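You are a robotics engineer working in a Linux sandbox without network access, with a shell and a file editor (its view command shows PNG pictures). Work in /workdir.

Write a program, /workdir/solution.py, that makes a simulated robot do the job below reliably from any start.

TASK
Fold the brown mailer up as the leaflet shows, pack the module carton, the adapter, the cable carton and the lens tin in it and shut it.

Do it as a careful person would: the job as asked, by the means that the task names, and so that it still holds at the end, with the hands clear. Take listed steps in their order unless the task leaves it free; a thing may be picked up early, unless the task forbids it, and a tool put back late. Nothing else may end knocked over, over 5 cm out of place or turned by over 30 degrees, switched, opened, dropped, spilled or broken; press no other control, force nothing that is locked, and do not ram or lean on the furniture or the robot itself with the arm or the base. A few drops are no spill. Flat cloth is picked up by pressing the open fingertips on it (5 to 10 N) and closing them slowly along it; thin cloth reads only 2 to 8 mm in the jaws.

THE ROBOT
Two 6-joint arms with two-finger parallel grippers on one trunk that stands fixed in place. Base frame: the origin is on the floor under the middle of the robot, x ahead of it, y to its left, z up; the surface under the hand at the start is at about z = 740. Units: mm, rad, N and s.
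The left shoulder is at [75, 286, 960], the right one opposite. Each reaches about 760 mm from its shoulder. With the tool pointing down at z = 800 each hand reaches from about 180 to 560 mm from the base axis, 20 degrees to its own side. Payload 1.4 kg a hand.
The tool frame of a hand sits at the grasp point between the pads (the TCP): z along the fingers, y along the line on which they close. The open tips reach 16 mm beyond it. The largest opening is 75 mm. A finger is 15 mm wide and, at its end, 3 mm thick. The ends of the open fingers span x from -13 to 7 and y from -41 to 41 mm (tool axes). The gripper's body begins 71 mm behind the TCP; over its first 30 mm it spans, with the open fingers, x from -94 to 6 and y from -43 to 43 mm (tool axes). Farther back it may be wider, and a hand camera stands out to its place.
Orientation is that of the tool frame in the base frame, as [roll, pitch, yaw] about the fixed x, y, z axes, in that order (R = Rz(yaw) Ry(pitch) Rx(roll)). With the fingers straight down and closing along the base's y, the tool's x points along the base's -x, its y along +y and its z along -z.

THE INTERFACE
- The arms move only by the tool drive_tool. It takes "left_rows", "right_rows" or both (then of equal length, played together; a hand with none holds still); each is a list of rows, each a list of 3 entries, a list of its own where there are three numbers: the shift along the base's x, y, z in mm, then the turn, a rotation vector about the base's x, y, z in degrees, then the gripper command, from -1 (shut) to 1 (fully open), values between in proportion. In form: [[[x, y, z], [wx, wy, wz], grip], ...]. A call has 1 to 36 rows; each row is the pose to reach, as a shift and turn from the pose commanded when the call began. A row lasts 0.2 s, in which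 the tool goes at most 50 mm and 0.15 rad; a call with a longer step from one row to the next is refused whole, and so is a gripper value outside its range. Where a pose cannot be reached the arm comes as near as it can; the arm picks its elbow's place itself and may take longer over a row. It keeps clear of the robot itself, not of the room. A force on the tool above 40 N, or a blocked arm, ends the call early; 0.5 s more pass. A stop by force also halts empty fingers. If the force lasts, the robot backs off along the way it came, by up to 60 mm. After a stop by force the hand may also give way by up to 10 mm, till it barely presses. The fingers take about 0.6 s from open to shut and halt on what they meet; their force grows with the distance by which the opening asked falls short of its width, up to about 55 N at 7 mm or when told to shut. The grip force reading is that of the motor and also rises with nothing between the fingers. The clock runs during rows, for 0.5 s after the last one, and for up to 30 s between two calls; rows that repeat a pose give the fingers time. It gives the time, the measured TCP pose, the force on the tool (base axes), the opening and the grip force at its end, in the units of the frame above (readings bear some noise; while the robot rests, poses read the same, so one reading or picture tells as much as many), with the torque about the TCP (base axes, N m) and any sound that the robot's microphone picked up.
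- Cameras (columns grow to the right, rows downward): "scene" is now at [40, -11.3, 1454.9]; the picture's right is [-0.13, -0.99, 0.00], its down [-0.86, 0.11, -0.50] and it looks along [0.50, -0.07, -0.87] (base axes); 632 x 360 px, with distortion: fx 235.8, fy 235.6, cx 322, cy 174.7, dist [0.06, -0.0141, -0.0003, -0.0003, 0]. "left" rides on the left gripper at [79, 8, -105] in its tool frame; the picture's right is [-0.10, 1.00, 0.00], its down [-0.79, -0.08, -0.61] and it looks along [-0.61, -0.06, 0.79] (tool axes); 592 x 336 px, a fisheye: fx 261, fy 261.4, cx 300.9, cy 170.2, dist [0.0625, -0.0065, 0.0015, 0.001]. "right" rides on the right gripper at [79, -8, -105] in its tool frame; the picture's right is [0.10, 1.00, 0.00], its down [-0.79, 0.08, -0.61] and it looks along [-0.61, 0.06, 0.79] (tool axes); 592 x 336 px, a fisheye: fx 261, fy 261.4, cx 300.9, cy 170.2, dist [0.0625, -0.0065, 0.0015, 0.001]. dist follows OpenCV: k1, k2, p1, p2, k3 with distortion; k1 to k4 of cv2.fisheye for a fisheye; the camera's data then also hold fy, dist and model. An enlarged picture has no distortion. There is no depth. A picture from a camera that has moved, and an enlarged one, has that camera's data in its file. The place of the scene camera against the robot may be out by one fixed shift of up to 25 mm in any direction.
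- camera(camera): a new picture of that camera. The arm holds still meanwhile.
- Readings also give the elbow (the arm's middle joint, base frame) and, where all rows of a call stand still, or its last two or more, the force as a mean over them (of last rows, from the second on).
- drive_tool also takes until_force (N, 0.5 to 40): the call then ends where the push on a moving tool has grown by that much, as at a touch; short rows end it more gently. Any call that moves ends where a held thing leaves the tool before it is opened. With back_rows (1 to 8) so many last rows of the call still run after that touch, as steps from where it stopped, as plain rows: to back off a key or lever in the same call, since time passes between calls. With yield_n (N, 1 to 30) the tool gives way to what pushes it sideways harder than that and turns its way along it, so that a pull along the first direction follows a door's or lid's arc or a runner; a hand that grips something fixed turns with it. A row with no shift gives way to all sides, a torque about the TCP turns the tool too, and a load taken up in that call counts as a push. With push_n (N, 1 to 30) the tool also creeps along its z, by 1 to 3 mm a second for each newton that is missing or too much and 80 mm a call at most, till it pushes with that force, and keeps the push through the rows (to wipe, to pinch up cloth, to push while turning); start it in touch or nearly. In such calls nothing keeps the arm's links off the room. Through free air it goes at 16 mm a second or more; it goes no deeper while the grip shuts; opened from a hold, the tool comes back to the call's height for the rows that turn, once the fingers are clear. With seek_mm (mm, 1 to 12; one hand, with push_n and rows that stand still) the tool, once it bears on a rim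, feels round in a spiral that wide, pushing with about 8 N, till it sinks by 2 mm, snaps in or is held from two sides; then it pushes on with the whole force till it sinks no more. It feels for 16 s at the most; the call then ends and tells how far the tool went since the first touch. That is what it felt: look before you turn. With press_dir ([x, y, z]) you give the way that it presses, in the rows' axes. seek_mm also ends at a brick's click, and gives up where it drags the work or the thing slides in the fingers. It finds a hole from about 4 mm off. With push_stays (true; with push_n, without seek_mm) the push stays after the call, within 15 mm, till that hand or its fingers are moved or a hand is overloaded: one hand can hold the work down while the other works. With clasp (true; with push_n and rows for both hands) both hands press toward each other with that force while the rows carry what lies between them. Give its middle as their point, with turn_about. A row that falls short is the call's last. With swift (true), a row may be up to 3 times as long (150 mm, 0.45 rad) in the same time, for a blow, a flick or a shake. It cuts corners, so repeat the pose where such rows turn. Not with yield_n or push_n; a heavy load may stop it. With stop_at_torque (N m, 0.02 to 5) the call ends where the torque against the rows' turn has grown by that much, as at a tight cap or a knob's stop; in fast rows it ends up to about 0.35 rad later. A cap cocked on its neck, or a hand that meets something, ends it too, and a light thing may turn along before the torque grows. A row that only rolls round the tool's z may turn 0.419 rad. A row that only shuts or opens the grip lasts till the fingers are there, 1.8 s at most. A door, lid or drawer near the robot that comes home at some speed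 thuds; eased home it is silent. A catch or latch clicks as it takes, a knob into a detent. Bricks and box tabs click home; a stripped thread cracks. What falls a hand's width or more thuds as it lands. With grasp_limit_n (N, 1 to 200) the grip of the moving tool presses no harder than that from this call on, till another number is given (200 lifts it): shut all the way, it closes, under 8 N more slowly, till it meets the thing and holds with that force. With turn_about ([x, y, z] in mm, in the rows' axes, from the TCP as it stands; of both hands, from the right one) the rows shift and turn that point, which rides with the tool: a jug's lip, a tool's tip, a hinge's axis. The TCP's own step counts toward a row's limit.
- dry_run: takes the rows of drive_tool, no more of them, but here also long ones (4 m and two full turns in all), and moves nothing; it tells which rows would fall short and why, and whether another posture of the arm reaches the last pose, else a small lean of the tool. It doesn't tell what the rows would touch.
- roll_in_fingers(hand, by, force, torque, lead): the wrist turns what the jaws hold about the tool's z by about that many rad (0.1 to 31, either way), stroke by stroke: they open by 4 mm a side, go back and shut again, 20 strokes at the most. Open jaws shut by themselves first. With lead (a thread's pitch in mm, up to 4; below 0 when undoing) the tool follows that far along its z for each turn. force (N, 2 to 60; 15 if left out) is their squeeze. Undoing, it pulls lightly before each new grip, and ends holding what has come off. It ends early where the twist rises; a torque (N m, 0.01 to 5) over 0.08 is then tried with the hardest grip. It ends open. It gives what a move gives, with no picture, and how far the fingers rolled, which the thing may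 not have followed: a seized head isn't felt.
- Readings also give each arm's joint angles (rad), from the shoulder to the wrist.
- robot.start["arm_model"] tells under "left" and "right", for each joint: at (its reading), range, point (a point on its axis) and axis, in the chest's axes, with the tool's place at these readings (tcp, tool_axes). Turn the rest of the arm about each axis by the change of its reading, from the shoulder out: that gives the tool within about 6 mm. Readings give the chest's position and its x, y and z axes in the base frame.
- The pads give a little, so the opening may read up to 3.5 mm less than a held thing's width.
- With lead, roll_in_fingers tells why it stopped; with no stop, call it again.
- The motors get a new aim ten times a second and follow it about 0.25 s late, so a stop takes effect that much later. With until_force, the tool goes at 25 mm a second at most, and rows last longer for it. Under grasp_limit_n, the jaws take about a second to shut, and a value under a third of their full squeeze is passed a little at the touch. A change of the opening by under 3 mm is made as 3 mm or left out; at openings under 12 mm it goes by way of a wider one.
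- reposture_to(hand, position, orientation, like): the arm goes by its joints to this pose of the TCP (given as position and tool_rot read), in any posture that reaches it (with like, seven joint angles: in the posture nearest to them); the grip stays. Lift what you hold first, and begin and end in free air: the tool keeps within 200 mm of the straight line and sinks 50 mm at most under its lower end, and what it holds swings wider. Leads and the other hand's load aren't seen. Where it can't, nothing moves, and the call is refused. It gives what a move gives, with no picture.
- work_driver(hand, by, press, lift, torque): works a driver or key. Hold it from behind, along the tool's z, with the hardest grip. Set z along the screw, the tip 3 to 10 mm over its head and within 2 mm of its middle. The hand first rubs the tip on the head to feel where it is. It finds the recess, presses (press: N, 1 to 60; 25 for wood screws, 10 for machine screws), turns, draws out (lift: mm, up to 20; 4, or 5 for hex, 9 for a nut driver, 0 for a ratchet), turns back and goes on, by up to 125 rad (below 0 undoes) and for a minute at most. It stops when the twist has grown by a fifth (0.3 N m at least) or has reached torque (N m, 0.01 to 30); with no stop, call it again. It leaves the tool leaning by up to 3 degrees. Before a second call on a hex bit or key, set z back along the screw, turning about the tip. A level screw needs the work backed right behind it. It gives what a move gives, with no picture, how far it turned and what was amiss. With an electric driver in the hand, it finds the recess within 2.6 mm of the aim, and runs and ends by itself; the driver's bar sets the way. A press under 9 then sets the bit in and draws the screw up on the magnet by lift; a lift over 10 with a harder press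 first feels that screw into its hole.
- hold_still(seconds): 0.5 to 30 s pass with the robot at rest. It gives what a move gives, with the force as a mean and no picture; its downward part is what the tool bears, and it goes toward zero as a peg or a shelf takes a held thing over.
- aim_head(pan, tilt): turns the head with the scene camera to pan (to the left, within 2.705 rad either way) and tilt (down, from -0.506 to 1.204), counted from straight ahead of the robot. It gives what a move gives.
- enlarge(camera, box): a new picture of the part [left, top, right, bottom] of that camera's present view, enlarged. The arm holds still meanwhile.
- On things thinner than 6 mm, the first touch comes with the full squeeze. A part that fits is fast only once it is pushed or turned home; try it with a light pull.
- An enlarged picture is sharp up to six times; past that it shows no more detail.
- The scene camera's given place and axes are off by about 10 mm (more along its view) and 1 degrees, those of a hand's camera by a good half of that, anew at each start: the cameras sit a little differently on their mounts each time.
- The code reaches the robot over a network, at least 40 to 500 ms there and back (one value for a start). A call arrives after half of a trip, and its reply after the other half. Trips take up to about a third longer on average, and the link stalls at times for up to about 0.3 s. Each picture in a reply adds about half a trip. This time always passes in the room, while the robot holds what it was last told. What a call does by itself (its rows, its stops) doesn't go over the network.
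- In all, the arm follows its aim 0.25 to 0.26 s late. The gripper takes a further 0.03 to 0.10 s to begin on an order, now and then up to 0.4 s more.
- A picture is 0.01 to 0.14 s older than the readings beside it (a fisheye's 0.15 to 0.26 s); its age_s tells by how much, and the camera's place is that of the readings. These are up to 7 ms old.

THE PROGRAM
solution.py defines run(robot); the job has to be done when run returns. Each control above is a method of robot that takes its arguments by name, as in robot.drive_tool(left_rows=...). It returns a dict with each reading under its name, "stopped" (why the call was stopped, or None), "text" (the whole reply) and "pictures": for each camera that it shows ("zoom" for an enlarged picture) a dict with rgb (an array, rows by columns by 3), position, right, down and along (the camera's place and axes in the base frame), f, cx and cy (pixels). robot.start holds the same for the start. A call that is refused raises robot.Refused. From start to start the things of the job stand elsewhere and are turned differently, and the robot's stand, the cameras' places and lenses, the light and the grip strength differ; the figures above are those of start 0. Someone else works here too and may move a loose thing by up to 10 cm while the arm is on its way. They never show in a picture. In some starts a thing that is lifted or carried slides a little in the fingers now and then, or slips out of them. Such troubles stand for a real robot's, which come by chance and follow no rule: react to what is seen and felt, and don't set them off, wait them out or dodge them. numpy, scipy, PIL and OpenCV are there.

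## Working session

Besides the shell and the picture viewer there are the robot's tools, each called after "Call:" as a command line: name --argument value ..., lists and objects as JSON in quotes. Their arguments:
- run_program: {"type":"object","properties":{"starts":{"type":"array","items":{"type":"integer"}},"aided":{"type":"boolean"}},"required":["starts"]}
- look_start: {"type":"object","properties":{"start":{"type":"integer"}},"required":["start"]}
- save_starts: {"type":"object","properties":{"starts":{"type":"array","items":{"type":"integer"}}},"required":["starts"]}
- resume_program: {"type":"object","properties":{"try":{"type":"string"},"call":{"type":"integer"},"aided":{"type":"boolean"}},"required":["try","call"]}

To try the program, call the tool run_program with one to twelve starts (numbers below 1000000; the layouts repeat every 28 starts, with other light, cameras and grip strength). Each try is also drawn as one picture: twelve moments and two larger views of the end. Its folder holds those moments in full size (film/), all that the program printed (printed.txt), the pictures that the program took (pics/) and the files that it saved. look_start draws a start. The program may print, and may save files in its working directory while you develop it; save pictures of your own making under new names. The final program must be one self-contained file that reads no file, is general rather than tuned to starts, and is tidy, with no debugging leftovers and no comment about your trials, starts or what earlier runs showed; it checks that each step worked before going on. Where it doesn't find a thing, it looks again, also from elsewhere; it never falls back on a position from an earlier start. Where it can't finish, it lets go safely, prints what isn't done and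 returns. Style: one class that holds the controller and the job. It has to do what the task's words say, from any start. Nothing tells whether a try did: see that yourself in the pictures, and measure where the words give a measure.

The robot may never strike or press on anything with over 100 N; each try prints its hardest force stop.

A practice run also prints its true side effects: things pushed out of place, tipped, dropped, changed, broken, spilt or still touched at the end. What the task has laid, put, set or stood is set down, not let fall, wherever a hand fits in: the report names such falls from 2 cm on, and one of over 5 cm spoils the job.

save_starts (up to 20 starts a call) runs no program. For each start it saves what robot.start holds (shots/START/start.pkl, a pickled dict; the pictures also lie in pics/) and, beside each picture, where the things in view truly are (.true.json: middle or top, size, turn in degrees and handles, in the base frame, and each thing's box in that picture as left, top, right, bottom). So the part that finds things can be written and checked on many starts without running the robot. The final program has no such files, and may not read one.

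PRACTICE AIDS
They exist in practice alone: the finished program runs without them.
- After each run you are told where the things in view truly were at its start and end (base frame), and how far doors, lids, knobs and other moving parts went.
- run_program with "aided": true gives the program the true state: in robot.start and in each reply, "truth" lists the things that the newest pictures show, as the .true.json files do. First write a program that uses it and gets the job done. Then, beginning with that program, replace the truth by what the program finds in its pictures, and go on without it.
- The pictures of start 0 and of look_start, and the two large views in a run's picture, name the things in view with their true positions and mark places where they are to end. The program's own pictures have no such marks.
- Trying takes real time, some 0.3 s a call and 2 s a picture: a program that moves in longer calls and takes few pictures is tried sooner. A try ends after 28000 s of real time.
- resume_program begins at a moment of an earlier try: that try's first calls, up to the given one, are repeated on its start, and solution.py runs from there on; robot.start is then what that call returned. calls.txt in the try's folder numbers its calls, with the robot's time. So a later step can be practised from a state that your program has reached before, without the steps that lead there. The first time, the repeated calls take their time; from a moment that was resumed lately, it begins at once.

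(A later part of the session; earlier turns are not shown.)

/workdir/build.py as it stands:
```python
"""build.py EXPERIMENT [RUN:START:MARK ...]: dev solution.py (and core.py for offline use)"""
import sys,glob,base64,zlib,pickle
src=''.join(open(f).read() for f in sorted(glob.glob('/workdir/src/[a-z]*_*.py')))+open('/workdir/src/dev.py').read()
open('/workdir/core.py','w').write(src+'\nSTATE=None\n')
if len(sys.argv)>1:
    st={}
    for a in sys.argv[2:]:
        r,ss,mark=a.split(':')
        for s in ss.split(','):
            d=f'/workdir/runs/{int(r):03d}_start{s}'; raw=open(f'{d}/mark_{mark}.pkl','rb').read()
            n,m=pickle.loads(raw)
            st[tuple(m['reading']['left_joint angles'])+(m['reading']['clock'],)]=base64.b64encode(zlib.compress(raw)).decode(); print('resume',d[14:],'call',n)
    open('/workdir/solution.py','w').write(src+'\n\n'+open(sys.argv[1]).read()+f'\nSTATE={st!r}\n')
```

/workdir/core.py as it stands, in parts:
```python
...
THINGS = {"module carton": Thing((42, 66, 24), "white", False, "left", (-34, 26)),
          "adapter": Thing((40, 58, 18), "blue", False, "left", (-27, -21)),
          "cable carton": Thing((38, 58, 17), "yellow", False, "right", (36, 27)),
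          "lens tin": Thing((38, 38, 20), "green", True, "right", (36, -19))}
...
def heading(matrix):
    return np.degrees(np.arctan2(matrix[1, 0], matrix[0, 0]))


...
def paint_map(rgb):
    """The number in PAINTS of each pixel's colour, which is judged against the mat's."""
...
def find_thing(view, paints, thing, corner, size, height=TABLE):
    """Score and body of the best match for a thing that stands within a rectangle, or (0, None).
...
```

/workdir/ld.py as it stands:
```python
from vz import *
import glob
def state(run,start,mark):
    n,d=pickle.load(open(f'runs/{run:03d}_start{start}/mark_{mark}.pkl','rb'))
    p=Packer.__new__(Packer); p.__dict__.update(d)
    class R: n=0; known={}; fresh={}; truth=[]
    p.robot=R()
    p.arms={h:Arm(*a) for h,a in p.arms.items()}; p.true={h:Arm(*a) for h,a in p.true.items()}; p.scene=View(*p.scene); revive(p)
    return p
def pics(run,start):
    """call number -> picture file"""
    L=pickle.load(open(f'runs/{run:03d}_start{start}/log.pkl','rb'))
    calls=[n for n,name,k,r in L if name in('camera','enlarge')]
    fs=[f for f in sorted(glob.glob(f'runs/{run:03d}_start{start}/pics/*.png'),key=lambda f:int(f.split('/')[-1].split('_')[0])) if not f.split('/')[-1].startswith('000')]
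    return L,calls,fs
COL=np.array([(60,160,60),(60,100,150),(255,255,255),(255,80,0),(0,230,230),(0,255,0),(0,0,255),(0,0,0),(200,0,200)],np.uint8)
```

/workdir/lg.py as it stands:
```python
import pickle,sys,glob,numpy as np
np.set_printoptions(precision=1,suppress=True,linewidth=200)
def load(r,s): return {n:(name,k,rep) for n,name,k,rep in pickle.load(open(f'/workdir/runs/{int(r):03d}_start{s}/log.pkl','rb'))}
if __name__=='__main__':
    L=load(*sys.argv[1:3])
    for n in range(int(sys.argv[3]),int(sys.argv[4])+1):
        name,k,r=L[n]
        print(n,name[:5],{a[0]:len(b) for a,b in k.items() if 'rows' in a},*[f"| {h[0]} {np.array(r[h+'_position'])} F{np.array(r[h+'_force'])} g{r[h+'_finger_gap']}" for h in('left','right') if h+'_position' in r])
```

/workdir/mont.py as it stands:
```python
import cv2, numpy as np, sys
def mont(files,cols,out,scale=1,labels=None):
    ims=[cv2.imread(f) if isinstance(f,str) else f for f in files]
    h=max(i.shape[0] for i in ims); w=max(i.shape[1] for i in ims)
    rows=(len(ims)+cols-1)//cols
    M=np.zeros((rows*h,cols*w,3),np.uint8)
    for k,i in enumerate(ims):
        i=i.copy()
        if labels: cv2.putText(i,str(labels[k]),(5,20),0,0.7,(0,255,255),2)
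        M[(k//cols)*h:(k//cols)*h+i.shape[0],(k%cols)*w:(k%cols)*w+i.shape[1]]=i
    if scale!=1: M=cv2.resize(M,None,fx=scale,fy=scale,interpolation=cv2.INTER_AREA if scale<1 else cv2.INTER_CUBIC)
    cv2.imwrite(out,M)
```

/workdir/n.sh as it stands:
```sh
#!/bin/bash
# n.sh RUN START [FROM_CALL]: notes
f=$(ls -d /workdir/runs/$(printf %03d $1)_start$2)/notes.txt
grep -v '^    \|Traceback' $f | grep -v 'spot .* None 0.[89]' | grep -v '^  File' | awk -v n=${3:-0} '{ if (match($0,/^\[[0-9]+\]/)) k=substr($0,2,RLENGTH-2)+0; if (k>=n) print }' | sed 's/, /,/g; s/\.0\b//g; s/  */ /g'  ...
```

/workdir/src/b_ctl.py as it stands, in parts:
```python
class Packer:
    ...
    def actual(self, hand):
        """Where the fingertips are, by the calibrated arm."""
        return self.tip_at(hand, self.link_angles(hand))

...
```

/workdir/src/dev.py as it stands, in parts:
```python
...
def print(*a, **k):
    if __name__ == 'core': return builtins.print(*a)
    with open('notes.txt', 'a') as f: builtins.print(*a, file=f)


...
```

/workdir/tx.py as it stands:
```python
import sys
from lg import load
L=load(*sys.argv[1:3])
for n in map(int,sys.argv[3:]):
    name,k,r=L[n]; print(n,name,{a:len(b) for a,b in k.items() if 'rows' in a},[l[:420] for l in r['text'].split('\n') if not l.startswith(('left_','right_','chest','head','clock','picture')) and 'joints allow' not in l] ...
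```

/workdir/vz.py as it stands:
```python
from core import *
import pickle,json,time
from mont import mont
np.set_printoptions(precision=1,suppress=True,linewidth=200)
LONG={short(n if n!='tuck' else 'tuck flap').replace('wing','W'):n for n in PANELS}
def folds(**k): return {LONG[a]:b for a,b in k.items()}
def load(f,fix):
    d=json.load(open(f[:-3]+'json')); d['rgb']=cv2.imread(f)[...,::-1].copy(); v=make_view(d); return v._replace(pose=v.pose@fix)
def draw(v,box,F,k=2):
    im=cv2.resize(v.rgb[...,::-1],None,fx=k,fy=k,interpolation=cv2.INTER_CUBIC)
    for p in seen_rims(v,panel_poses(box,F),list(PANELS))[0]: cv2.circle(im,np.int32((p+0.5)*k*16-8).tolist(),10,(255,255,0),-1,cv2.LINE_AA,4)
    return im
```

```bash
cd /workdir; W=220 ./n.sh 87 49 | sed 's/ model.*//'; ./n.sh 85 40 300 | cut -c1-150 | head -120
```

```text
[367] anchor left [-8.14,3.02,-6.5] [-3.7,-1.63,0.02]
[368] anchor right [-1.02,-1.59,2] [-1.45,-1.76,2.28]
[369] mv [584,238,809] [-0.2,-2.8,1.2] [-0.3,0,-0.1] bias [-0,0,-1,0,-0,-0]
[370] spot adapter left 0.91 [596.82,211.23] -160.33
[371] mv [593,223,777] [0.1,-1.1,-0.5] [0,-0.1,-0] bias [-0,0,-1,0,-0,-0]
[372] spot adapter left 0.89 [597.15,212.12] 22
[373] mv [598,210,745] [-1.1,0.1,-1.9] [0.1,0.2,0.1] bias [-0,0,-0,0,-0,-0]
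[373] down [-1.2,0.06,-1.92] [[603,220,749]]
[374] mv [598,210,745] [-0,-0.5,-1.9] [0.3,-0.1,0.1] bias [-0,0,-0,0,-0,-0]
[374] holds 39.5 40
[375] mv [598,210,780] [-1.2,-0.9,-0.2] [0.3,0.2,0.1] bias [-0,0,-0,0,-0,-0]
[375] holds 39.5 40
[375] move adapter to [565,260] -4.25
[376] mv [567,260,780] [-1.7,1.1,-1.9] [0.2,0.2,0.2] bias [-0,0,-0,0,-0,-0]
[377] mv [567,260,780] [2.2,-0.3,1.3] [-0.3,-0.4,-0.1] bias [1,-0,-5,2,-3,-1]
[378] mv [567,260,780] [-3.3,1.3,-2.3] [0.1,0.6,0.1] bias [2,-1,-1,4,2,-1]
[379] mv [567,260,780] [3.7,-3.1,3.7] [-0,-0.7,-0.2] bias [3,-1,-6,-0,0,-1]
[380] mv [567,260,780] [-1.6,0.8,-1] [0.1,0.2,0.1] bias [-2,-0,2,0,-1,-2]
[380] holds 39.5 40
[381] mv [567,260,756] [-4,1.3,-4.6] [0.1,0.9,0.1] bias [-1,-0,2,0,-1,-2]
[382] mv [567,260,745] [-2.4,1.3,-2.3] [0.1,0.6,0.1] bias [-1,-0,2,0,-1,-2]
[383] mv [567,260,745] [-2.5,-0,-2.3] [-0.3,0.4,0] bias [-1,-0,2,0,-1,-2]
[384] mv [567,260,780] [0.7,-0,0.6] [-0.2,0.2,-0.2] bias [-1,-0,2,0,-1,-2]
[387] inspect 939 [415.42,8.46] -87.62 L=0/-99
[393] packed? adapter [-246.36,155.71,-1.5] 176.62
[394] mv [561,285,810] [-1,-1.5,0.4] [-0.3,0,-0.2] bias [-0,-0,0,0,-0,-0]
[395] spot adapter left 0.88 [559.49,258.75] 85
[396] mv [560,270,778] [-0.4,-2.4,-1.7] [-0.3,0.1,-0.3] bias [-0,-0,0,0,-0,-0]
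[397] mv [560,270,778] [-0.9,1.1,-2.3] [0.5,0.3,0.2] bias [-2,-3,-1,1,4,2]
[398] mv [560,270,778] [0.9,0.4,5.7] [-0.3,-0.1,-0.2] bias [-3,-5,-3,3,-3,-3]
[399] mv [560,270,778] [-0.7,1.2,-3.4] [0.2,0.1,0.5] bias [-1,-4,12,-13,1,3]
[400] mv [560,270,778] [1,-1.5,2.2] [-0.3,-0.3,-0.3] bias [-0,-3,0,-1,-2,-5]
[401] spot adapter left 0.89 [560.24,258.94] 85.67
[402] mv [560,257,745] [-0.5,-1.8,-0.2] [-0.4,0.1,-0.1] bias [-0,-2,0,-1,-2,-4]
[402] down [-0.59,-1.84,-0.24] [[568,267,749]]
[403] mv [560,257,745] [-0.2,-2.8,-2.6] [-0.4,0,-0.1] bias [-0,-2,0,-1,-2,-4]
[403] holds 57.4 58
[404] mv [560,257,780] [-0.2,-3.3,0.9] [-0.4,0.1,-0.1] bias [-0,-2,0,-1,-1,-4]
[404] holds 57.4 58
[405] mv [381,242,783] [-1.9,-0.5,-0.8] [0.1,0.1,-0.1] bias [-0,-0,0,-0,-0,-0]
[405] holds 57.4 58
[406] mv [387,34,822] [-1,0.3,-0.8] [0,0.1,-0] bias [-0,-0,0,-0,-0,-0]
[406] holds 57.4 58
[407] mv [393,35,770] [-1.3,1.2,-3.1] [0.3,0.2,-0.2] bias [-0,-0,0,-0,-0,-0]
[408] mv [395,35,748] [-3.1,1.7,-3.6] [0.2,0.7,-0.2] bias [-0,-0,0,-0,-0,-0]
[409] mv [395,35,748] [-1.7,1.6,-3] [-0,0.4,-0.1] bias [-0,-0,0,-0,-0,-0]
[410] mv [395,35,822] [1,0.2,1.8] [-0.3,0.1,-0.1] bias [-0,-0,0,-0,-0,-0]
[413] inspect 916 [415.08,8.45] -87.47 L=0/-1
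[414] packed? adapter [-29.92,-27.78,1.5] 87.47
[303] inspect 843 [413.38,-1.34] -86.59/90/84/95
MARK rolling_the_right_wall call 303 clock 691
[312] spot module carton left 0.94 [427.87,318.93] 93.33
[318] spot module carton left 0.96 [428.91,318.95] 93
[319] down [-0.69,0.31,-2.43] [[439,324,752]]
[320] holds 40.7 42
[321] holds 40.7 42
[322] holds 40.7 42
[327] holds 40.7 42
[332] ASTRAY left [11.34,-2.36,8.48]
[335] inspect 894 [414.42,-1.29] -86.7 L=2/2
[336] packed? module carton [-34.65,22.41,1.5] 90.04
MARK packing_the_module_carton call 336 clock 746.5
[338] spot adapter left 0.69 [610.55,331.25] 87
packing the adapter: the hand cannot get at the adapter
[340] STOP stopped in row 6 (left hand): the force on the tool passed its limit at 40 N (the readings
packing the adapter: a move was cut short: stopped in row 6 (left hand): the force on the tool passed its limit at 40 N (the readings are from after t
[342] STOP stopped in row 5 (left hand): the force on the tool passed its limit at 40 N (the readings
packing the adapter: a move was cut short: stopped in row 5 (left hand): the force on the tool passed its limit at 40 N (the readings are from after t
[345] inspect 933 [414.18,-1.3] -86.69 L=2/2
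[351] packed? adapter [-307.85,186.42,-1.5] 174.69
[353] spot adapter left 0.82 [599.96,331.68] 87
packing the adapter: the hand cannot get at the adapter
[355] STOP stopped in row 7 (left hand): the force on the tool passed its limit at 40 N (the readings
packing the adapter: a move was cut short: stopped in row 7 (left hand): the force on the tool passed its limit at 40 N (the readings are from after t
[356] STOP stopped in row 3 (left hand): the force on the tool passed its limit at 40 N (the readings
packing the adapter: a move was cut short: stopped in row 3 (left hand): the force on the tool passed its limit at 40 N (the readings are from after t
[359] inspect 934 [414.22,-1.31] -86.67 L=2/2
[365] packed? adapter [-307.81,186.54,-1.5] 175.34
[367] spot adapter left 0.68 [612.11,332.33] 89
packing the adapter: the hand cannot get at the adapter
[369] STOP stopped in row 7 (left hand): the force on the tool passed its limit at 40 N (the readings
packing the adapter: a move was cut short: stopped in row 7 (left hand): the force on the tool passed its limit at 40 N (the readings are from after t
[370] STOP stopped in row 4 (left hand): the force on the tool passed its limit at 40 N (the readings
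packing the adapter: a move was cut short: stopped in row 4 (left hand): the force on the tool passed its limit at 40 N (the readings are from after t
[373] inspect 934 [414.25,-1.31] -86.79 L=2/2
[379] packed? adapter [-308.29,184.88,-1.5] 175.79
[381] spot adapter left 0.71 [610.39,329.71] 87.33
packing the adapter: the hand cannot get at the adapter
[383] STOP stopped in row 7 (left hand): the force on the tool passed its limit at 40 N (the readings
packing the adapter: a move was cut short: stopped in row 7 (left hand): the force on the tool passed its limit at 40 N (the readings are from after t
[385] STOP stopped in row 7 (left hand): the force on the tool passed its limit at 40 N (the readings
packing the adapter: a move was cut short: stopped in row 7 (left hand): the force on the tool passed its limit at 40 N (the readings are from after t
[388] inspect 933 [414.28,-1.31] -86.64 L=2/2
[394] packed? adapter [-308.18,187.12,-1.5] 172.64
[396] spot adapter left 0.91 [592.39,324.25] 85
packing the adapter: the hand cannot get at the adapter
[402] inspect 933 [414.32,-1.3] -86.75 L=2/2
[408] packed? adapter [-308.26,185.78,-1.5] 174.75
[410] spot adapter left 0.7 [605.06,324.42] 89.33
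packing the adapter: the hand cannot get at the adapter
[416] inspect 933 [414.35,-1.3] -86.75 L=2/2
[422] packed? adapter [-308.68,185.65,-1.5] 174.75
[424] spot adapter left 0.78 [602.84,332.57] 87.67
packing the adapter: the hand cannot get at the adapter
[426] STOP stopped in row 7 (left hand): the force on the tool passed its limit at 40 N (the readings
packing the adapter: a move was cut short: stopped in row 7 (left hand): the force on the tool passed its limit at 40 N (the readings are from after t
[428] STOP stopped in row 4 (left hand): the force on the tool passed its limit at 40 N (the readings
packing the adapter: a move was cut short: stopped in row 4 (left hand): the force on the tool passed its limit at 40 N (the readings are from after t
[431] inspect 933 [414.12,-1.32] -86.75 L=2/2
[437] packed? adapter [-308.23,185.22,-1.5] 175.75
[439] spot adapter left 0.92 [589.58,322.76] 84
[445] spot adapter left 0.91 [586.36,321.43] 85.67
[446] down [-1.94,1.04,-1.93] [[593,324,749]]
[447] holds 57.4 58
[448] holds 57.4 58
[449] holds 57.4 58
[451] holds 57.4 58
[458] inspect 913 [414.08,-1.33] -86.69 L=2/2
[459] packed? adapter [-32.05,-31.83,1.5] -91.65
[461] spot cable carton right 0.92 [648.94,-387.37] 87.67
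[467] spot cable carton right 0.92 [650.4,-385.85] 88.33
[468] down [-0.99,1.79,0.45] [[667,-380,748]]
[469] holds 36.6 38
[470] holds 36.6 38
[470] move cable carton to [520,-355] -6.71
[471] holds 36.6 38
[478] inspect 914 [414.05,-1.33] -86.75 L=2/2
[483] packed? cable carton [356.27,84.26,-1.5] 168.09
[485] spot cable carton right 0.92 [519.08,-354.52] 83
[488] spot cable carton right 0.8 [596.75,-336.23] 81
[490] spot cable carton right 0.92 [598.22,-335.94] 77
[493] spot cable carton right 0.93 [597.69,-336.03] 77
[494] down [1.7,0.91,0.68] [[613,-329,748]]
[495] holds 36.6 38
[496] holds 36.6 38
[497] holds 36.6 38
[499] holds 36.6 38
[506] inspect 888 [414.35,-1.32] -86.75 L=2/1
[507] packed? cable carton [36.8,26.58,1.5] -90.25
MARK packing_the_cable_carton call 507 clock 1033.8
[509] spot lens tin right 0.87 [327.16,-365.9] 12
[514] spot lens tin right 0.9 [328.09,-366.71] 0
[515] down [4.27,1.04,0.81] [[345,-362,750]]
[516] holds 36.6 38
[517] holds 36.6 38
[518] holds 36.6 38
[519] holds 36.6 38
[526] inspect 877 [415.65,-1.27] -86.82 L=3/1
[527] packed? lens tin [37.18,-27.7,1.5] 86.82
MARK packing_the_lens_tin call 527 clock 1069.6
[541] inspect 845 [415.78,-1.26] -86.95 L=2/1 lW=104/97 rW=0/-1
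MARK folding_the_left_wing call 541 clock 1108
[560] inspect 812 [415.04,-1.8] -86.95 L=-0/-2 lW=104/97 rW=97/100
MARK folding_the_right_wing call 560 clock 1152.6
[576] inspect 782 [414.84,-2.28] -86.82 L=5/2 K=45/46
[586] near: K=91 L=36 lW=97 rW=100 box[427,2,741] -86 t0 | r at[10,-15,128] err[0,1,2] F[4,-4,2]
[588] both 47: K=111 L=43 | r at[10,-14,100] err[0,1,1] F[1,-4,3]
[590] both 54: K=116 L=50 | r at[11,-17,91] err[1,1,1] F[-1,1,3]
[596] both 65: K=114 L=65 box[429,1,741] -86 t0 | r at[12,-21,78] err[1,-1,-3] F[0,-1,0]
[597] both 69: L=67 | r at[12,-23,74] err[2,0,-1] F[0,-2,4]
[598] entered 73: K=108 L=71 | r at[10,-26,71] err[0,-1,-1] F[2,-6,5]
[599] raised 78: K=100 L=76 | r at[10,-28,72] err[0,1,-5] F[1,-1,1]
[601] pressed 86: K=96 L=83 | r at[8,-29,67] err[-2,4,4] F[3,-5,10]
[606] inspect 1111 [414.43,-3.81] -86.32 L=86/83 K=84/96
[608] side view 84 100
[616] raised 84: | r at[11,-31,66] err[1,-3,-11] F[-2,3,2]
[618] pressed 86: | r at[11,-31,67] err[1,3,4] F[3,-4,10]
[623] inspect 1113 [414.46,-4.31] -85.95 L=86/83 K=83/96
[625] side view 84 100
```

```bash
cd /workdir; python3 - <<'P'
from lg import load
import numpy as np
L=load(85,40)
for n in (337,339,340,341,342,343,352,354,355,356,395,438):
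    name,k,r=L[n]
    if 'left_joint angles' in r: print(n,r['left_position'],np.round(r['left_joint angles'],2).tolist(), r['left_force'])
from ld import *
L,calls,fs=pics(85,40)
import mont
d=dict(zip(calls,fs))
print([d[n] for n in (338,353,367,396,439)])
mont.mont([d[n] for n in (338,353,396,439)],2,'m.png')
P
```

```text
337 [606.7, 286.8, 835.3] [0.07, 1.23, 0.0, 0.47, 1.34, 1.98, 1.6] [-11.9, 1.7, -0.6]
339 [608.0, 286.7, 838.8] [0.08, 1.22, 0.0, 0.47, 1.34, 1.99, 1.6] [-12.1, 2.1, -1.6]
340 [619.9, 286.4, 841.7] [0.07, 1.23, 0.0, 0.45, 1.3, 1.99, 1.59] [-9.0, 1.3, -2.8]
341 [622.6, 286.2, 846.4] [0.07, 1.24, 0.0, 0.42, 1.31, 1.99, 1.59] [1.9, 0.6, -2.1]
342 [624.6, 287.8, 861.5] [0.07, 1.2, 0.0, 0.43, 1.31, 1.99, 1.58] [5.8, 0.7, 0.6]
343 [262.0, 409.6, 990.1] [-0.41, -0.04, 0.0, 1.82, 1.33, 1.58, -0.41] [3.2, 0.2, 1.1]
352 [594.8, 286.9, 835.8] [0.07, 1.2, 0.0, 0.51, 1.36, 1.98, 1.6] [-9.3, 0.5, -2.3]
354 [597.2, 287.4, 843.7] [0.07, 1.18, 0.0, 0.52, 1.35, 1.98, 1.6] [10.3, -1.3, 0.6]
355 [629.9, 286.2, 889.3] [0.07, 1.15, 0.0, 0.43, 1.3, 1.99, 1.57] [8.6, -0.7, -0.8]
356 [625.6, 286.5, 875.6] [0.07, 1.17, 0.0, 0.44, 1.31, 1.99, 1.57] [9.6, -0.9, 0.9]
395 [587.7, 290.7, 823.1] [0.07, 1.2, 0.0, 0.56, 1.34, 1.98, 1.56] [-9.6, 0.5, -2.2]
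438 [586.6, 288.7, 834.1] [0.07, 1.19, 0.0, 0.55, 1.38, 1.98, 1.61] [-12.0, 2.2, -0.8]
['runs/085_start40/pics/381_left.png', 'runs/085_start40/pics/396_left.png', 'runs/085_start40/pics/410_left.png', 'runs/085_start40/pics/439_left.png', 'runs/085_start40/pics/482_left.png']
```

View /workdir/m.png

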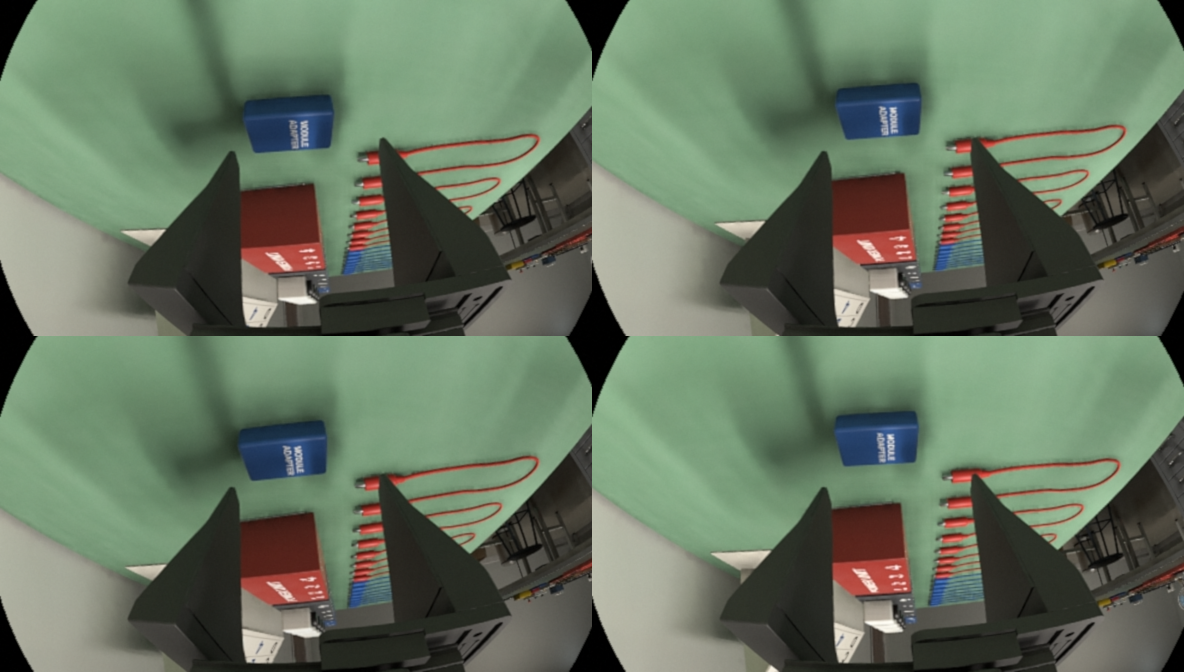

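```bash
cd /workdir; python3 build.py; cat vz.py | head -30; cat > t40.py <<'P'
from ld import *
import json
p=state(85,40,'packing_the_module_carton')
L,calls,fs=pics(85,40); D={n:(name,k,r) for n,name,k,r in L}; d=dict(zip(calls,fs))
print(p.things['adapter'].place[:3,3])
for n in (338,353,367,381,396,410,424,439):
    p.reading=D[n-1][2]
    v=load(d[n]); j=json.load(open(d[n][:-4]+'.json'))
    v=v._replace(pose=p.actual('left')@p.mount['left'])
    sc,b=find_thing(v,paint_map(v.rgb),THINGS['adapter'],np.array([588,322])-45,(90,90))
    print(n,d[n][-12:],j.get('age_s'),round(sc,2),b.size,b.place[:2,3].round(1),round(heading(b.place)),np.round(p.actual('left')[:3,3]),D[n-1][2]['clock'], len(D[n-1][1]['left_rows']))
P
python3 t40.py
```

```text
from core import *
import pickle,json,time
from mont import mont
np.set_printoptions(precision=1,suppress=True,linewidth=200)
LONG={short(n if n!='tuck' else 'tuck flap').replace('wing','W'):n for n in PANELS}
def folds(**k): return {LONG[a]:b for a,b in k.items()}
def load(f,fix):
    d=json.load(open(f[:-3]+'json')); d['rgb']=cv2.imread(f)[...,::-1].copy(); v=make_view(d); return v._replace(pose=v.pose@fix)
def draw(v,box,F,k=2):
    im=cv2.resize(v.rgb[...,::-1],None,fx=k,fy=k,interpolation=cv2.INTER_CUBIC)
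    for p in seen_rims(v,panel_poses(box,F),list(PANELS))[0]: cv2.circle(im,np.int32((p+0.5)*k*16-8).tolist(),10,(255,255,0),-1,cv2.LINE_AA,4)
    return im

[582.4 317.  740. ]Traceback (most recent call last):
  File "/workdir/t40.py", line 8, in <module>
    v=load(d[n]); j=json.load(open(d[n][:-4]+'.json'))
TypeError: load() missing 1 required positional argument: 'fix'
```

```bash
cd /workdir; sed -i 's/v=load(d\[n\])/v=load(d[n],np.eye(4))/' t40.py; python3 t40.py
```

```text
[582.4 317.  740. ]
338 381_left.png 0.218 0.69 [18 58 40] [610.9 328.2] 89 [595. 289. 816.] 753.9 22
353 396_left.png 0.222 0.83 [40 58 18] [600.1 329.3] 87 [583. 289. 817.] 777.3 22
367 410_left.png 0.213 0.68 [18 58 40] [611.7 329.8] 89 [597. 289. 818.] 800.0 22
381 424_left.png 0.23 0.7 [18 58 40] [610.5 327. ] 89 [598. 287. 824.] 822.6 22
396 439_left.png 0.212 0.91 [40 58 18] [592.4 323.2] 85 [576. 292. 805.] 847.9 21
410 453_left.png 0.234 0.7 [18 58 40] [605.6 323.4] 86 [586. 292. 811.] 870.0 22
424 467_left.png 0.216 0.77 [40 58 18] [602.6 330.2] 88 [580. 293. 806.] 893.2 22
439 482_left.png 0.214 0.92 [40 58 18] [589.6 320.7] 84 [574. 291. 816.] 917.8 22
```

```bash
cd /workdir; ./n.sh 85 39 | cut -c1-150 | head -50; cat src/e_slide.py
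```

```text
[31] blank change [-0,0.01,-0] -0
[31] calibration 10 7.48 [-3.12,1.82,-0.55] [2.49,4.65,-1.59] [474.16,-23.7] -66.23
[31] calibration 16 1.28 [-3.12,1.91,-0.58] [2.34,4.69,-1.25] [470.45,-23.97] -66.35
[41] spot module carton left 0.95 [517.45,197.01] 148
[43] spot module carton left 0.96 [517.71,197.42] -32
[44] down [-2.47,2.28,-2.5] [[517,204,752]]
[45] holds 40.8 42
[46] holds 40.8 42
[46] move module carton to [505,335] 5.26
[48] holds 40.8 42
[62] inspect 912 [471.24,-23.37] -66.35 
[68] push 129: box[421,9,742] -92 t0 | r at[139,-66,-1] err[1,-4,0] F[1,4,2]
[70] meant [415.72,12.9] -90.86
[73] inspect 1011 moved [419.74,2.75] -92.23 
[82] spot lens tin right 0.57 [706.58,-163.75] 0
[88] spot lens tin right 0.73 [757.77,-133.69] -12
moving the lens tin: the hand cannot get at the lens tin
[101] spot lens tin right 0.66 [711.58,-163.38] -4
[103] spot lens tin right 0.74 [753.15,-125.18] 12
[105] spot lens tin right 0.78 [762.2,-104.25] 0
moving the lens tin: the hand cannot get at the lens tin
[118] spot lens tin right 0.65 [709.21,-163.15] -16
[124] spot lens tin right 0.74 [758.7,-141.73] 12
moving the lens tin: the hand cannot get at the lens tin
[137] spot lens tin right 0.59 [708.72,-163.2] -12
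[140] spot lens tin right 0.75 [753.84,-121.78] -4
moving the lens tin: the hand cannot get at the lens tin
[153] spot lens tin right 0.62 [709.29,-163.45] -28
[157] spot lens tin right 0.73 [761.47,-119.64] -12
moving the lens tin: the hand cannot get at the lens tin
[170] spot lens tin right 0.64 [709.91,-163.83] -20
[172] spot lens tin right 0.72 [757.28,-120.16] 0
moving the lens tin: the hand cannot get at the lens tin
Given up: there is no room to fold the mailer. Not done: bringing it into place; folding the tray; packing the things; shutting the lid
[187] end: 

    # ------------------------------------------------------------ bringing the blank to where it can be folded

    def rank_pushes(self, goal):
        """The pushes that can be made, by how near they and a further one bring the blank to its goal."""
        bases = [spot_of(self.true[hand].points[0]) for hand in HANDS]
        rim = spot_of(outline_marks(OUTLINE, 25)[0] - BLANK_MIDDLE)
        things = patch(*(body_corners(body)[0] for body in self.things.values()))
        fixtures = self.clutter + things * (1 - patch([(0, -300), (0, 300), (900, 300), (900, -300)]))

        def within_reach(tips):
            near = np.zeros(len(tips), bool)
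            for base in bases:
                outward = np.cos(np.angle((tips[:, -1] - tips[:, 0]) / (tips[:, -1] - base)))
                near |= np.abs(tips - base).max(1) < np.interp(outward, (0.2, 0.45, 0.8), (610, 520, 470))
            return near & (tips.real.min(1) > max(300, self.edge + 22))

        def crowding(layer, spots, margin):
            room = cv2.distanceTransform(np.uint8(layer == 0), cv2.DIST_L2, 3) * MAP_STEP
            depth = np.maximum(0, margin - room[tuple(np.moveaxis(cells(point_of(spots)), -1, 0))]).max(2)
            return np.maximum(0, depth[:, 1:] - depth[:, :1]).mean(1)

        middles, yaws, tips = pushed(*blank_state(self.box), slice(None))
        rims = middles[..., None] + np.exp(1j * yaws)[..., None] * rim
        costs = (0.35 * blank_miss(middles[:, -1], yaws[:, -1], goal) + 0.04 * PUSHES.length
                 + 6 * crowding(fixtures, rims, 30) + crowding(things, rims, 15)
                 + 3 * np.maximum(0, min(self.edge + 110, middles[0, 0].real) - middles.real.min(1)))
        usable = np.flatnonzero(within_reach(tips))
        for index in usable:
            state = middles[index, -1], yaws[index, -1]
            later, turned, tips = pushed(*state, [0, 3, 6])
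            misses = blank_miss(later[:, -1], turned[:, -1], goal) + 4 + 0.08 * PUSHES.length
            costs[index] += misses[within_reach(tips)].min(initial=blank_miss(*state, goal))
        return usable[np.argsort(costs[usable])]

    def pushing_hand(self, tips, facing):
        """A hand and its rotation for a push along these places. Its flat side is toward the card,
        and it leans so that the fingertip does not dig into the table."""
        heights, points = self.heights(), point_of(tips)
        ways = unit(np.gradient(points, axis=0))
        for reaching, trailing in [(0, 10), (0, 0), (0, 20), (18, 10), (18, 0), (32, 0)]:
            options = []
            for hand, spin in product(HANDS, range(0, 360, 30)):
                outward = np.degrees(np.angle(tips.mean() - spot_of(self.true[hand].points[0])))
                rotation = (turn(np.radians(trailing) * np.cross(UP, ways[4])) @ rot_z(outward) @ rot_y(-reaching)
                            @ rot_z(spin) @ aim(-UP, (-1, 0, 0)))
                places, postures = [pose(rotation, point) for point in points], []
                if (abs(np.angle(spot_of(rotation[:, 0]) / facing)) > 1.7 or min(map(self.off_wall, places)) < 0
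                        or min(headroom(heights, place, 0) for place in places) < -8):
                    continue
                for index, height in [(-1, 45), (-1, 0), (4, 0), (0, 0), (0, 45)]:
                    postures.append(self.posture(hand, raised(places[index], height), 0.15))
                    if postures[-1] is None or digging(self.true[hand], postures[-1], ways[index]) > 0.5 + height:
                        break
                else:
                    if np.abs(np.diff(postures, axis=0)).max() < 1.5:
                        options.append((np.abs(postures).max(0)[5] - 2 * min(np.min(postures, axis=0)[2], 1.3), hand, rotation))
            if options:
                return min(options, key=lambda option: option[0])[1:]
        return None

    def choose_push(self):
        """The best push for which there is a hand and room, or room can be made: the blank's places and
        the fingertip's along it, the hand with its rotation, and the cells that have to be free."""
        (middle, yaw), stuck, tries = blank_state(self.box), set(), 0
        courses = pushed(middle, yaw, slice(None))
        for index in self.rank_pushes(self.home):
            middles, yaws, tips = (stages[index] for stages in courses)
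            places = [blank_at(*state) for state in zip(middles, yaws)]
            swept = widened(patch(*(flat(place, OUTLINE) for place in places)), 5)
            astray = self.in_the_way(swept)
            if stuck.intersection(astray):
                continue
            tries += 1
            if tries > 60:
                break
            tips = np.r_[middle + np.exp(1j * yaw) * PUSHES.landing[index], tips]
            choice = self.pushing_hand(tips, (tips[1] - tips[0]) * np.exp(1j * (yaws[3] - yaw)))
            if choice is not None:
                banned = np.maximum(widened(swept, 25), self.elbow_room())
                stuck.update(name for name in astray if not self.plan_move(name, self.things[name], banned, (self.home, TRAY)))
                if not stuck.intersection(astray):
                    return places, tips, *choice, astray, banned
        raise Trouble("the flat mailer is out of reach")

    def push_blank(self):
        """Makes a push toward the blank's place with a fingertip on the table, or makes room for it."""
        places, tips, hand, rotation, astray, banned = self.choose_push()
        if astray:
            return self.move_off(astray, banned)
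        part = tip_corner(rotation, -UP)
        stations = [pose(rotation, point - rotation @ part * UP) for point in point_of(tips)]
        self.come(hand, dict(pose=raised(stations[0], 45), grip=-1), dict(pose=raised(stations[0], 10)))
        self.settle(hand, 2.5)
        self.go(hand, 4, dict(pose=stations[0], push=-2.5 * UP))
        self.go(hand, 9, *[dict(pose=station, push=point_of(2.5 * step / abs(step), -2.5))
                           for station, step in zip(stations[1:], np.diff(tips))], dict(rows=2))
        self.tell(f'push {abs(tips[-1] - tips[1]):.0f}', [hand])
        back = places[-1][:3, :3] @ places[0][:3, :3].T @ point_of(0.8 * (tips[0] - tips[1]), 3)
        self.go(hand, 12, dict(pose=pose(at=back) @ self.actual(hand), push=(0, 0, 0)))
        self.let_go(hand, 40)
        self.box = places[-1]
        self.note('meant', self.box[:2, 3], heading(self.box))

    def slide_blank(self):
        for _ in range(25):
            if blank_miss(*blank_state(self.box), self.home) < 9:
                return
            self.guarded("pushing the flat mailer", self.push_blank)
            self.inspect({})
        raise Trouble("the flat mailer cannot be brought to its place")

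    def place_blank(self):
        """Clears the things away and pushes the blank to the middle, its front wall toward the robot:
        either with room for a finger on the table before it, or out over the table's edge."""
        self.survey()
        ahead = max(395, self.edge + 144) if self.edge < 275 else self.edge + 88
        self.home = pose(rot_z(-90), (ahead, np.clip(self.wall + 495, 0, 20), TABLE + CARD / 2))
        self.slide_blank()
        self.clear_workplace()
        self.calibrate()
        self.mark('ready')

    def strayed(self):
        change = invert(self.home) @ self.box
        return np.linalg.norm(change[:2, 3] * (0.6, 1)) > 16 or abs(heading(change)) > 5.5

    def put_back(self):
        """Brings a mailer that has been shifted back to its place."""
        if self.folded(76, "front wall"):
            self.guarded("sliding the mailer back", self.realign)
            self.inspect({})
        elif not self.folded(20, "front wall"):
            self.slide_blank()
        if not self.locked:
            self.clear_workplace()

    def realign(self):
        """Takes the mailer by its standing front wall and slides it back to its place."""
        for hand in sorted(HANDS, key=lambda h: SIDE[h] * self.box[1, 3]):
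            tip = pose(tilt(hand, 5, 0, 90), (SIDE[hand] * 35, -57, 38))
            start, end = self.box @ tip, self.home @ tip
            if all(self.posture(hand, place, 0.05, False) is not None for place in (raised(start, 50), start, end)):
                self.come(hand, dict(pose=raised(start, 50), grip=grip_for(32)))
                self.go(hand, 10, dict(pose=start))
                self.pinch(hand, dict(grip=-1, rows=4))
                self.go(hand, 8, dict(pose=end, push=-UP))
                self.settle(hand, 4)
                self.box = self.home
                self.go(hand, 15, dict(grip=grip_for(20), push=(0, 0, 0), rows=3), dict(pose=raised(end, 55)))
                return
        raise Trouble("the mailer is out of reach")
```

View /workdir/runs/085_start39/film.png

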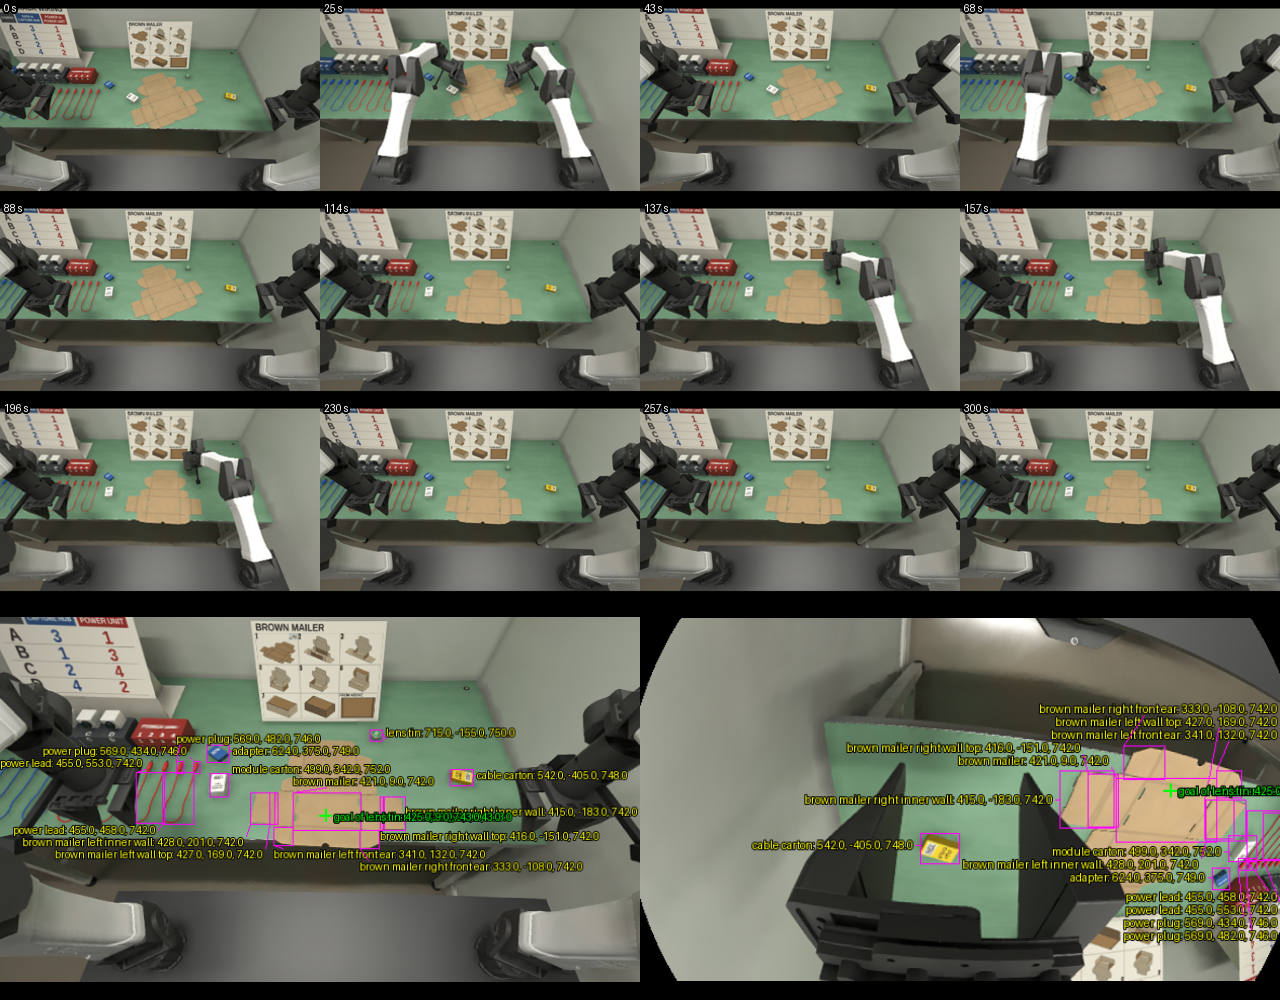

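```bash
cd /workdir; cat > t39.py <<'P'
from ld import *
L,calls,fs=pics(85,39); D={n:(name,k,r) for n,name,k,r in L}; d=dict(zip(calls,fs))
ims=[]
for n in (82,88,103):
    im=cv2.imread(d[n]); ims.append(np.hstack([im,COL[paint_map(im[...,::-1])]]))
    print(D[n-1][2]['right_position'],D[n-1][2]['right_joint angles'])
cv2.imwrite('m.png',np.vstack(ims))
P
python3 t39.py
```

```text
[660.8, -163.2, 818.3] [0.211, 0.967, 0.0, 1.236, 0.12, 1.546, 0.086]
[683.3, -163.8, 795.9] [0.202, 1.098, 0.0, 1.075, 0.143, 1.541, 0.082]
[686.0, -165.5, 793.6] [0.195, 1.119, 0.0, 1.042, 0.159, 1.532, 0.079]
```

View /workdir/m.png

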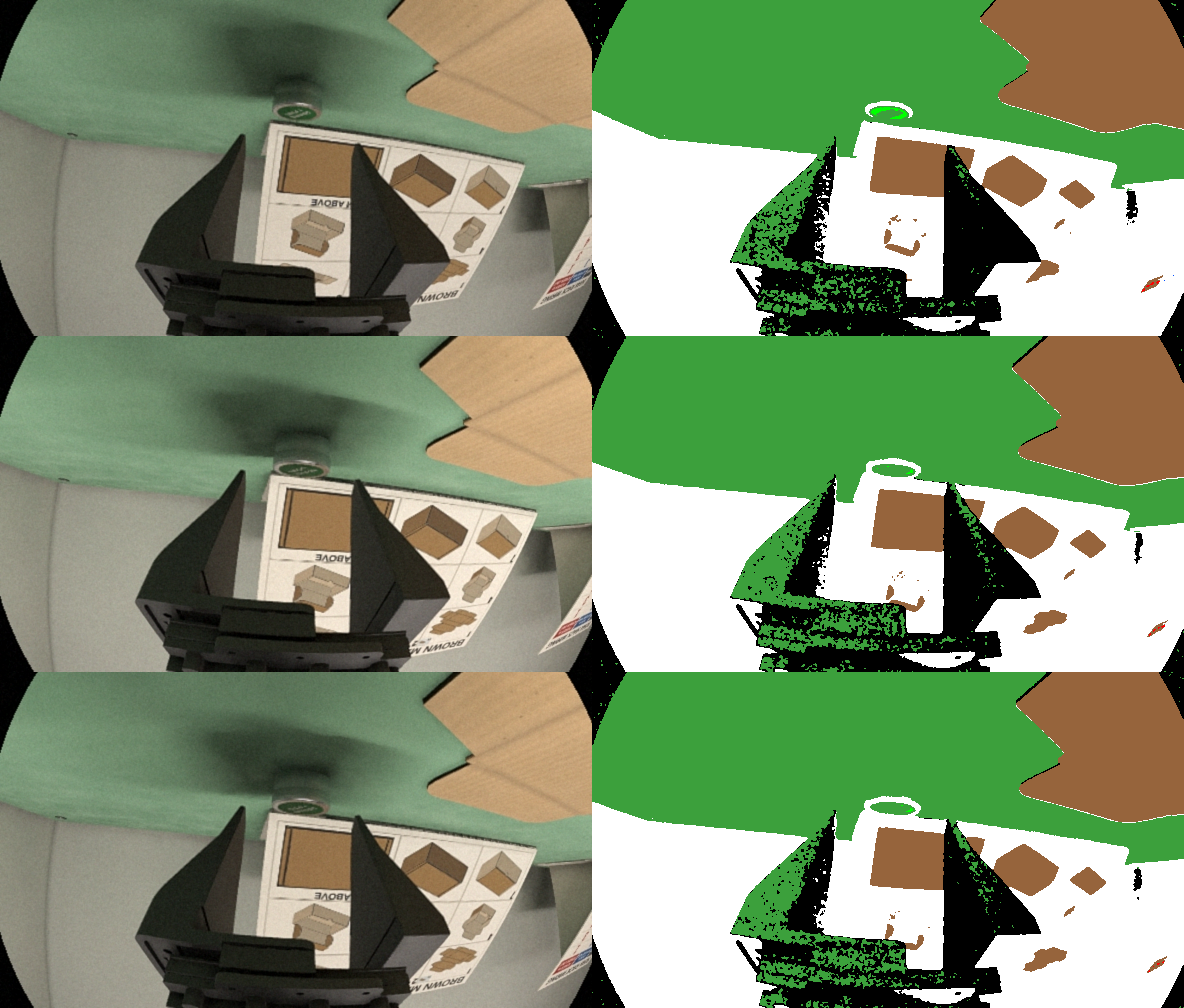

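```bash
cd /workdir; grep -B4 -A6 "no longer" runs/085_start31/notes.txt | cut -c1-150; ./n.sh 85 29 335 | cut -c1-150 | head -24; python3 tx.py 85 29 355; python3 lg.py 85 29 350 357
```

```text
[380]    spot cable carton None 0.93 [563.97, -383.67] 79.0
[381]    spot lens tin None 0.91 [413.29, -384.04] -12.0
[383]    spot module carton left 0.85 [660.39, 349.25] 92.67
[389]    spot module carton left 0.53 [700.91, 347.12] 86.0
packing the module carton: the module carton is no longer where it was
[395] inspect 954  [418.06, 12.15] -91.39 L=-0/-2
[399]    spot module carton None 0.95 [658.71, 346.5] 93.67
[400]    spot adapter None 0.87 [514.14, 348.7] -4.0
[401]    spot cable carton None 0.93 [563.87, -383.78] 79.0
[402]    spot lens tin None 0.92 [413.41, -383.98] -12.0
[402] packed? module carton [-340.1, 232.46, -1.5] -174.94
[404]    spot module carton left 0.85 [659.77, 347.95] 92.0
[409]    spot module carton left 0.54 [698.78, 346.59] 78.0
packing the module carton: the module carton is no longer where it was
[415] inspect 953  [418.09, 12.15] -91.26 L=-0/-2
[419]    spot module carton None 0.96 [658.68, 346.66] 93.67
[420]    spot adapter None 0.87 [514.42, 348.97] -4.0
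[421]    spot cable carton None 0.93 [563.79, -383.78] 79.0
[422]    spot lens tin None 0.91 [413.29, -384.04] -12.0
[422] packed? module carton [-339.71, 233.18, -1.5] -175.07
[336] squared: F=84 lfe=84 rfe=84
[339] edge: | l at[-220,-31,-2] err[3,0,-1] F[-10,-2,2]
[340] lifted 68 64.3 51: F=84 lfe=84 rfe=84
[342] edge: | l at[-220,-30,-1] err[4,0,0] F[-7,6,2]
[343] lifted 68 63.4 49.5: F=84 lfe=84 rfe=84
[345] edge: | l at[-221,-30,-1] err[2,0,0] F[-6,1,1]
[346] lifted 68 65.1 63.5: F=84 lI=16 lT=36 lfe=84 rfe=84
[350] creased: F=84 lI=4 lT=64 lfe=84 rfe=84
[355] STOP stopped in row 4 (right hand): the force on the tool passed its limit at 40 N (the reading
rolling the left wall: a move was cut short: stopped in row 4 (right hand): the force on the tool passed its limit at 40 N (the readings are from afte
[362] inspect 978 [429.41,-3.64] -91.31 lO=23/33 lT=69/55 lI=1/2 F=80/83/86
[372] squared: F=84 lI=1 lT=51 rfe=84 box[425,3,741] -91 t0
[378] carried: F=83 lI=2 lO=38 lT=50 lfe=84 rfe=84
[389] caged: F=85 lI=98 lT=74 | l at[-91,-25,4] err[0,1,0] F[2,1,-1]
MARK caged_left call 389 clock 859.8
[390] cage 12.9 5.3: lI=110 lT=69 | l at[-94,-24,4] err[1,2,1] F[-2,-3,2]
[391] squeeze 12.9 17.8: lI=108 lT=72 | l at[-96,-25,4] err[1,1,2] F[-5,-3,5]
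[392] SOUND heard: click,click
[394] seat: lI=99 lT=80 | l at[-93,-12,61] err[0,-2,1] F[-1,0,12]
[400] inspect 1016 [428.13,-2.84] -91.31/90/80/99
MARK rolling_the_left_wall call 400 clock 881
[407] edge: | r at[220,-33,-1] err[-3,-2,0] F[9,-1,0]
[408] lifted 68 64.1 50.5: lI=99 lT=80
[412] edge: | r at[220,-31,-1] err[-4,-1,-1] F[9,-3,0]
355 drive_tool {'left_rows': 10} ['stops so far: 1, the hardest at 40 N', 'stopped in row 4 (right hand): the force on the tool passed its limit at 40 N (the readings are from after the stop); the commanded pose is now the measured one']
350 drive {'l': 5} | l [397.9 185.  842.8] F[ 0.5  0.3 -0.7] g0.0 | r [405.5 -26.1 756. ] F[-0.6 -0.2 16.1] g0.0
351 drive {'l': 9} | l [395.3 180.8 784.2] F[ 0.3 -0.2  1.4] g44.6 | r [405.5 -26.1 756. ] F[ 0.1 -0.6 15.8] g0.0
352 drive {'l': 6} | l [395.4 178.5 783.9] F[-2.  -0.1  1.4] g2.0 | r [405.5 -26.1 756. ] F[-0.1 -0.3 14.4] g0.0
353 drive {'l': 12} | l [394.8 119.  845. ] F[-2.2  4.4 -2.8] g2.0 | r [405.3 -26.  756.2] F[ 0.3  0.3 14.9] g0.0
354 hold_ {} | l [394.7 118.7 845.1] F[ 0.3  3.2 -2.2] g2.0 | r [405.3 -26.  756.1] F[-0.1 -0.2 14.9] g0.0
355 drive {'l': 10} | l [394.7 139.8 835.4] F[-1.3  1.5  0. ] g16.2 | r [409.5 -22.  760.6] F[ 0.  -0.3  0.7] g0.0
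356 drive {'l': 4} | l [395.  139.9 835.6] F[-0.4  0.3  0.3] g49.2 | r [408.8 -22.5 760.2] F[ 0.7 -0.2  1.3] g0.0
357 drive {'l': 7} | l [396.1 141.7 910.9] F[-3.6  2.  -2.9] g49.2 | r [408.7 -22.6 760.1] F[-0.6 -1.3  1.5] g0.0
```

```bash
cd /workdir; ./n.sh 85 32 440 | cut -c1-150 | grep -A200 "folding_the_left_wing" | head -70;  ./n.sh 85 40 620 | cut -c1-150 | head -30
```

```text
[623] inspect 1113 [414.46,-4.31] -85.95 L=86/83 K=83/96
[625] side view 84 100
[634] raised 78: | r at[11,-27,71] err[1,1,-6] F[-2,3,3]
[636] pressed 87: box[429,0,741] -86 t0 | r at[10,-30,66] err[-1,4,3] F[3,-4,9]
[641] inspect 1087 [414.2,-4.33] -85.95 L=86/82 K=84/96
[643] side view 84 100
[652] raised 84: | r at[12,-32,66] err[2,-3,-11] F[-2,4,2]
[654] pressed 86: | r at[12,-32,67] err[2,2,4] F[1,-4,10]
[659] inspect 1087 [414.27,-5.33] -85.82 L=86/82 K=84/96
[661] side view 84 100
[672] raised 78: box[429,-1,741] -85 t0 | r at[11,-28,71] err[1,1,-6] F[-1,2,2]
[674] pressed 86: | r at[9,-31,68] err[-1,3,4] F[1,-3,10]
[679] inspect 1082 [414.11,-6.34] -85.7 L=86/82 K=84/96
[681] side view 84 100
Given up: shutting the lid did not succeed in 5 tries. Not done: shutting the lid
[688] end: lW=97 rW=100 box[428,-1,741] -85 t0
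```

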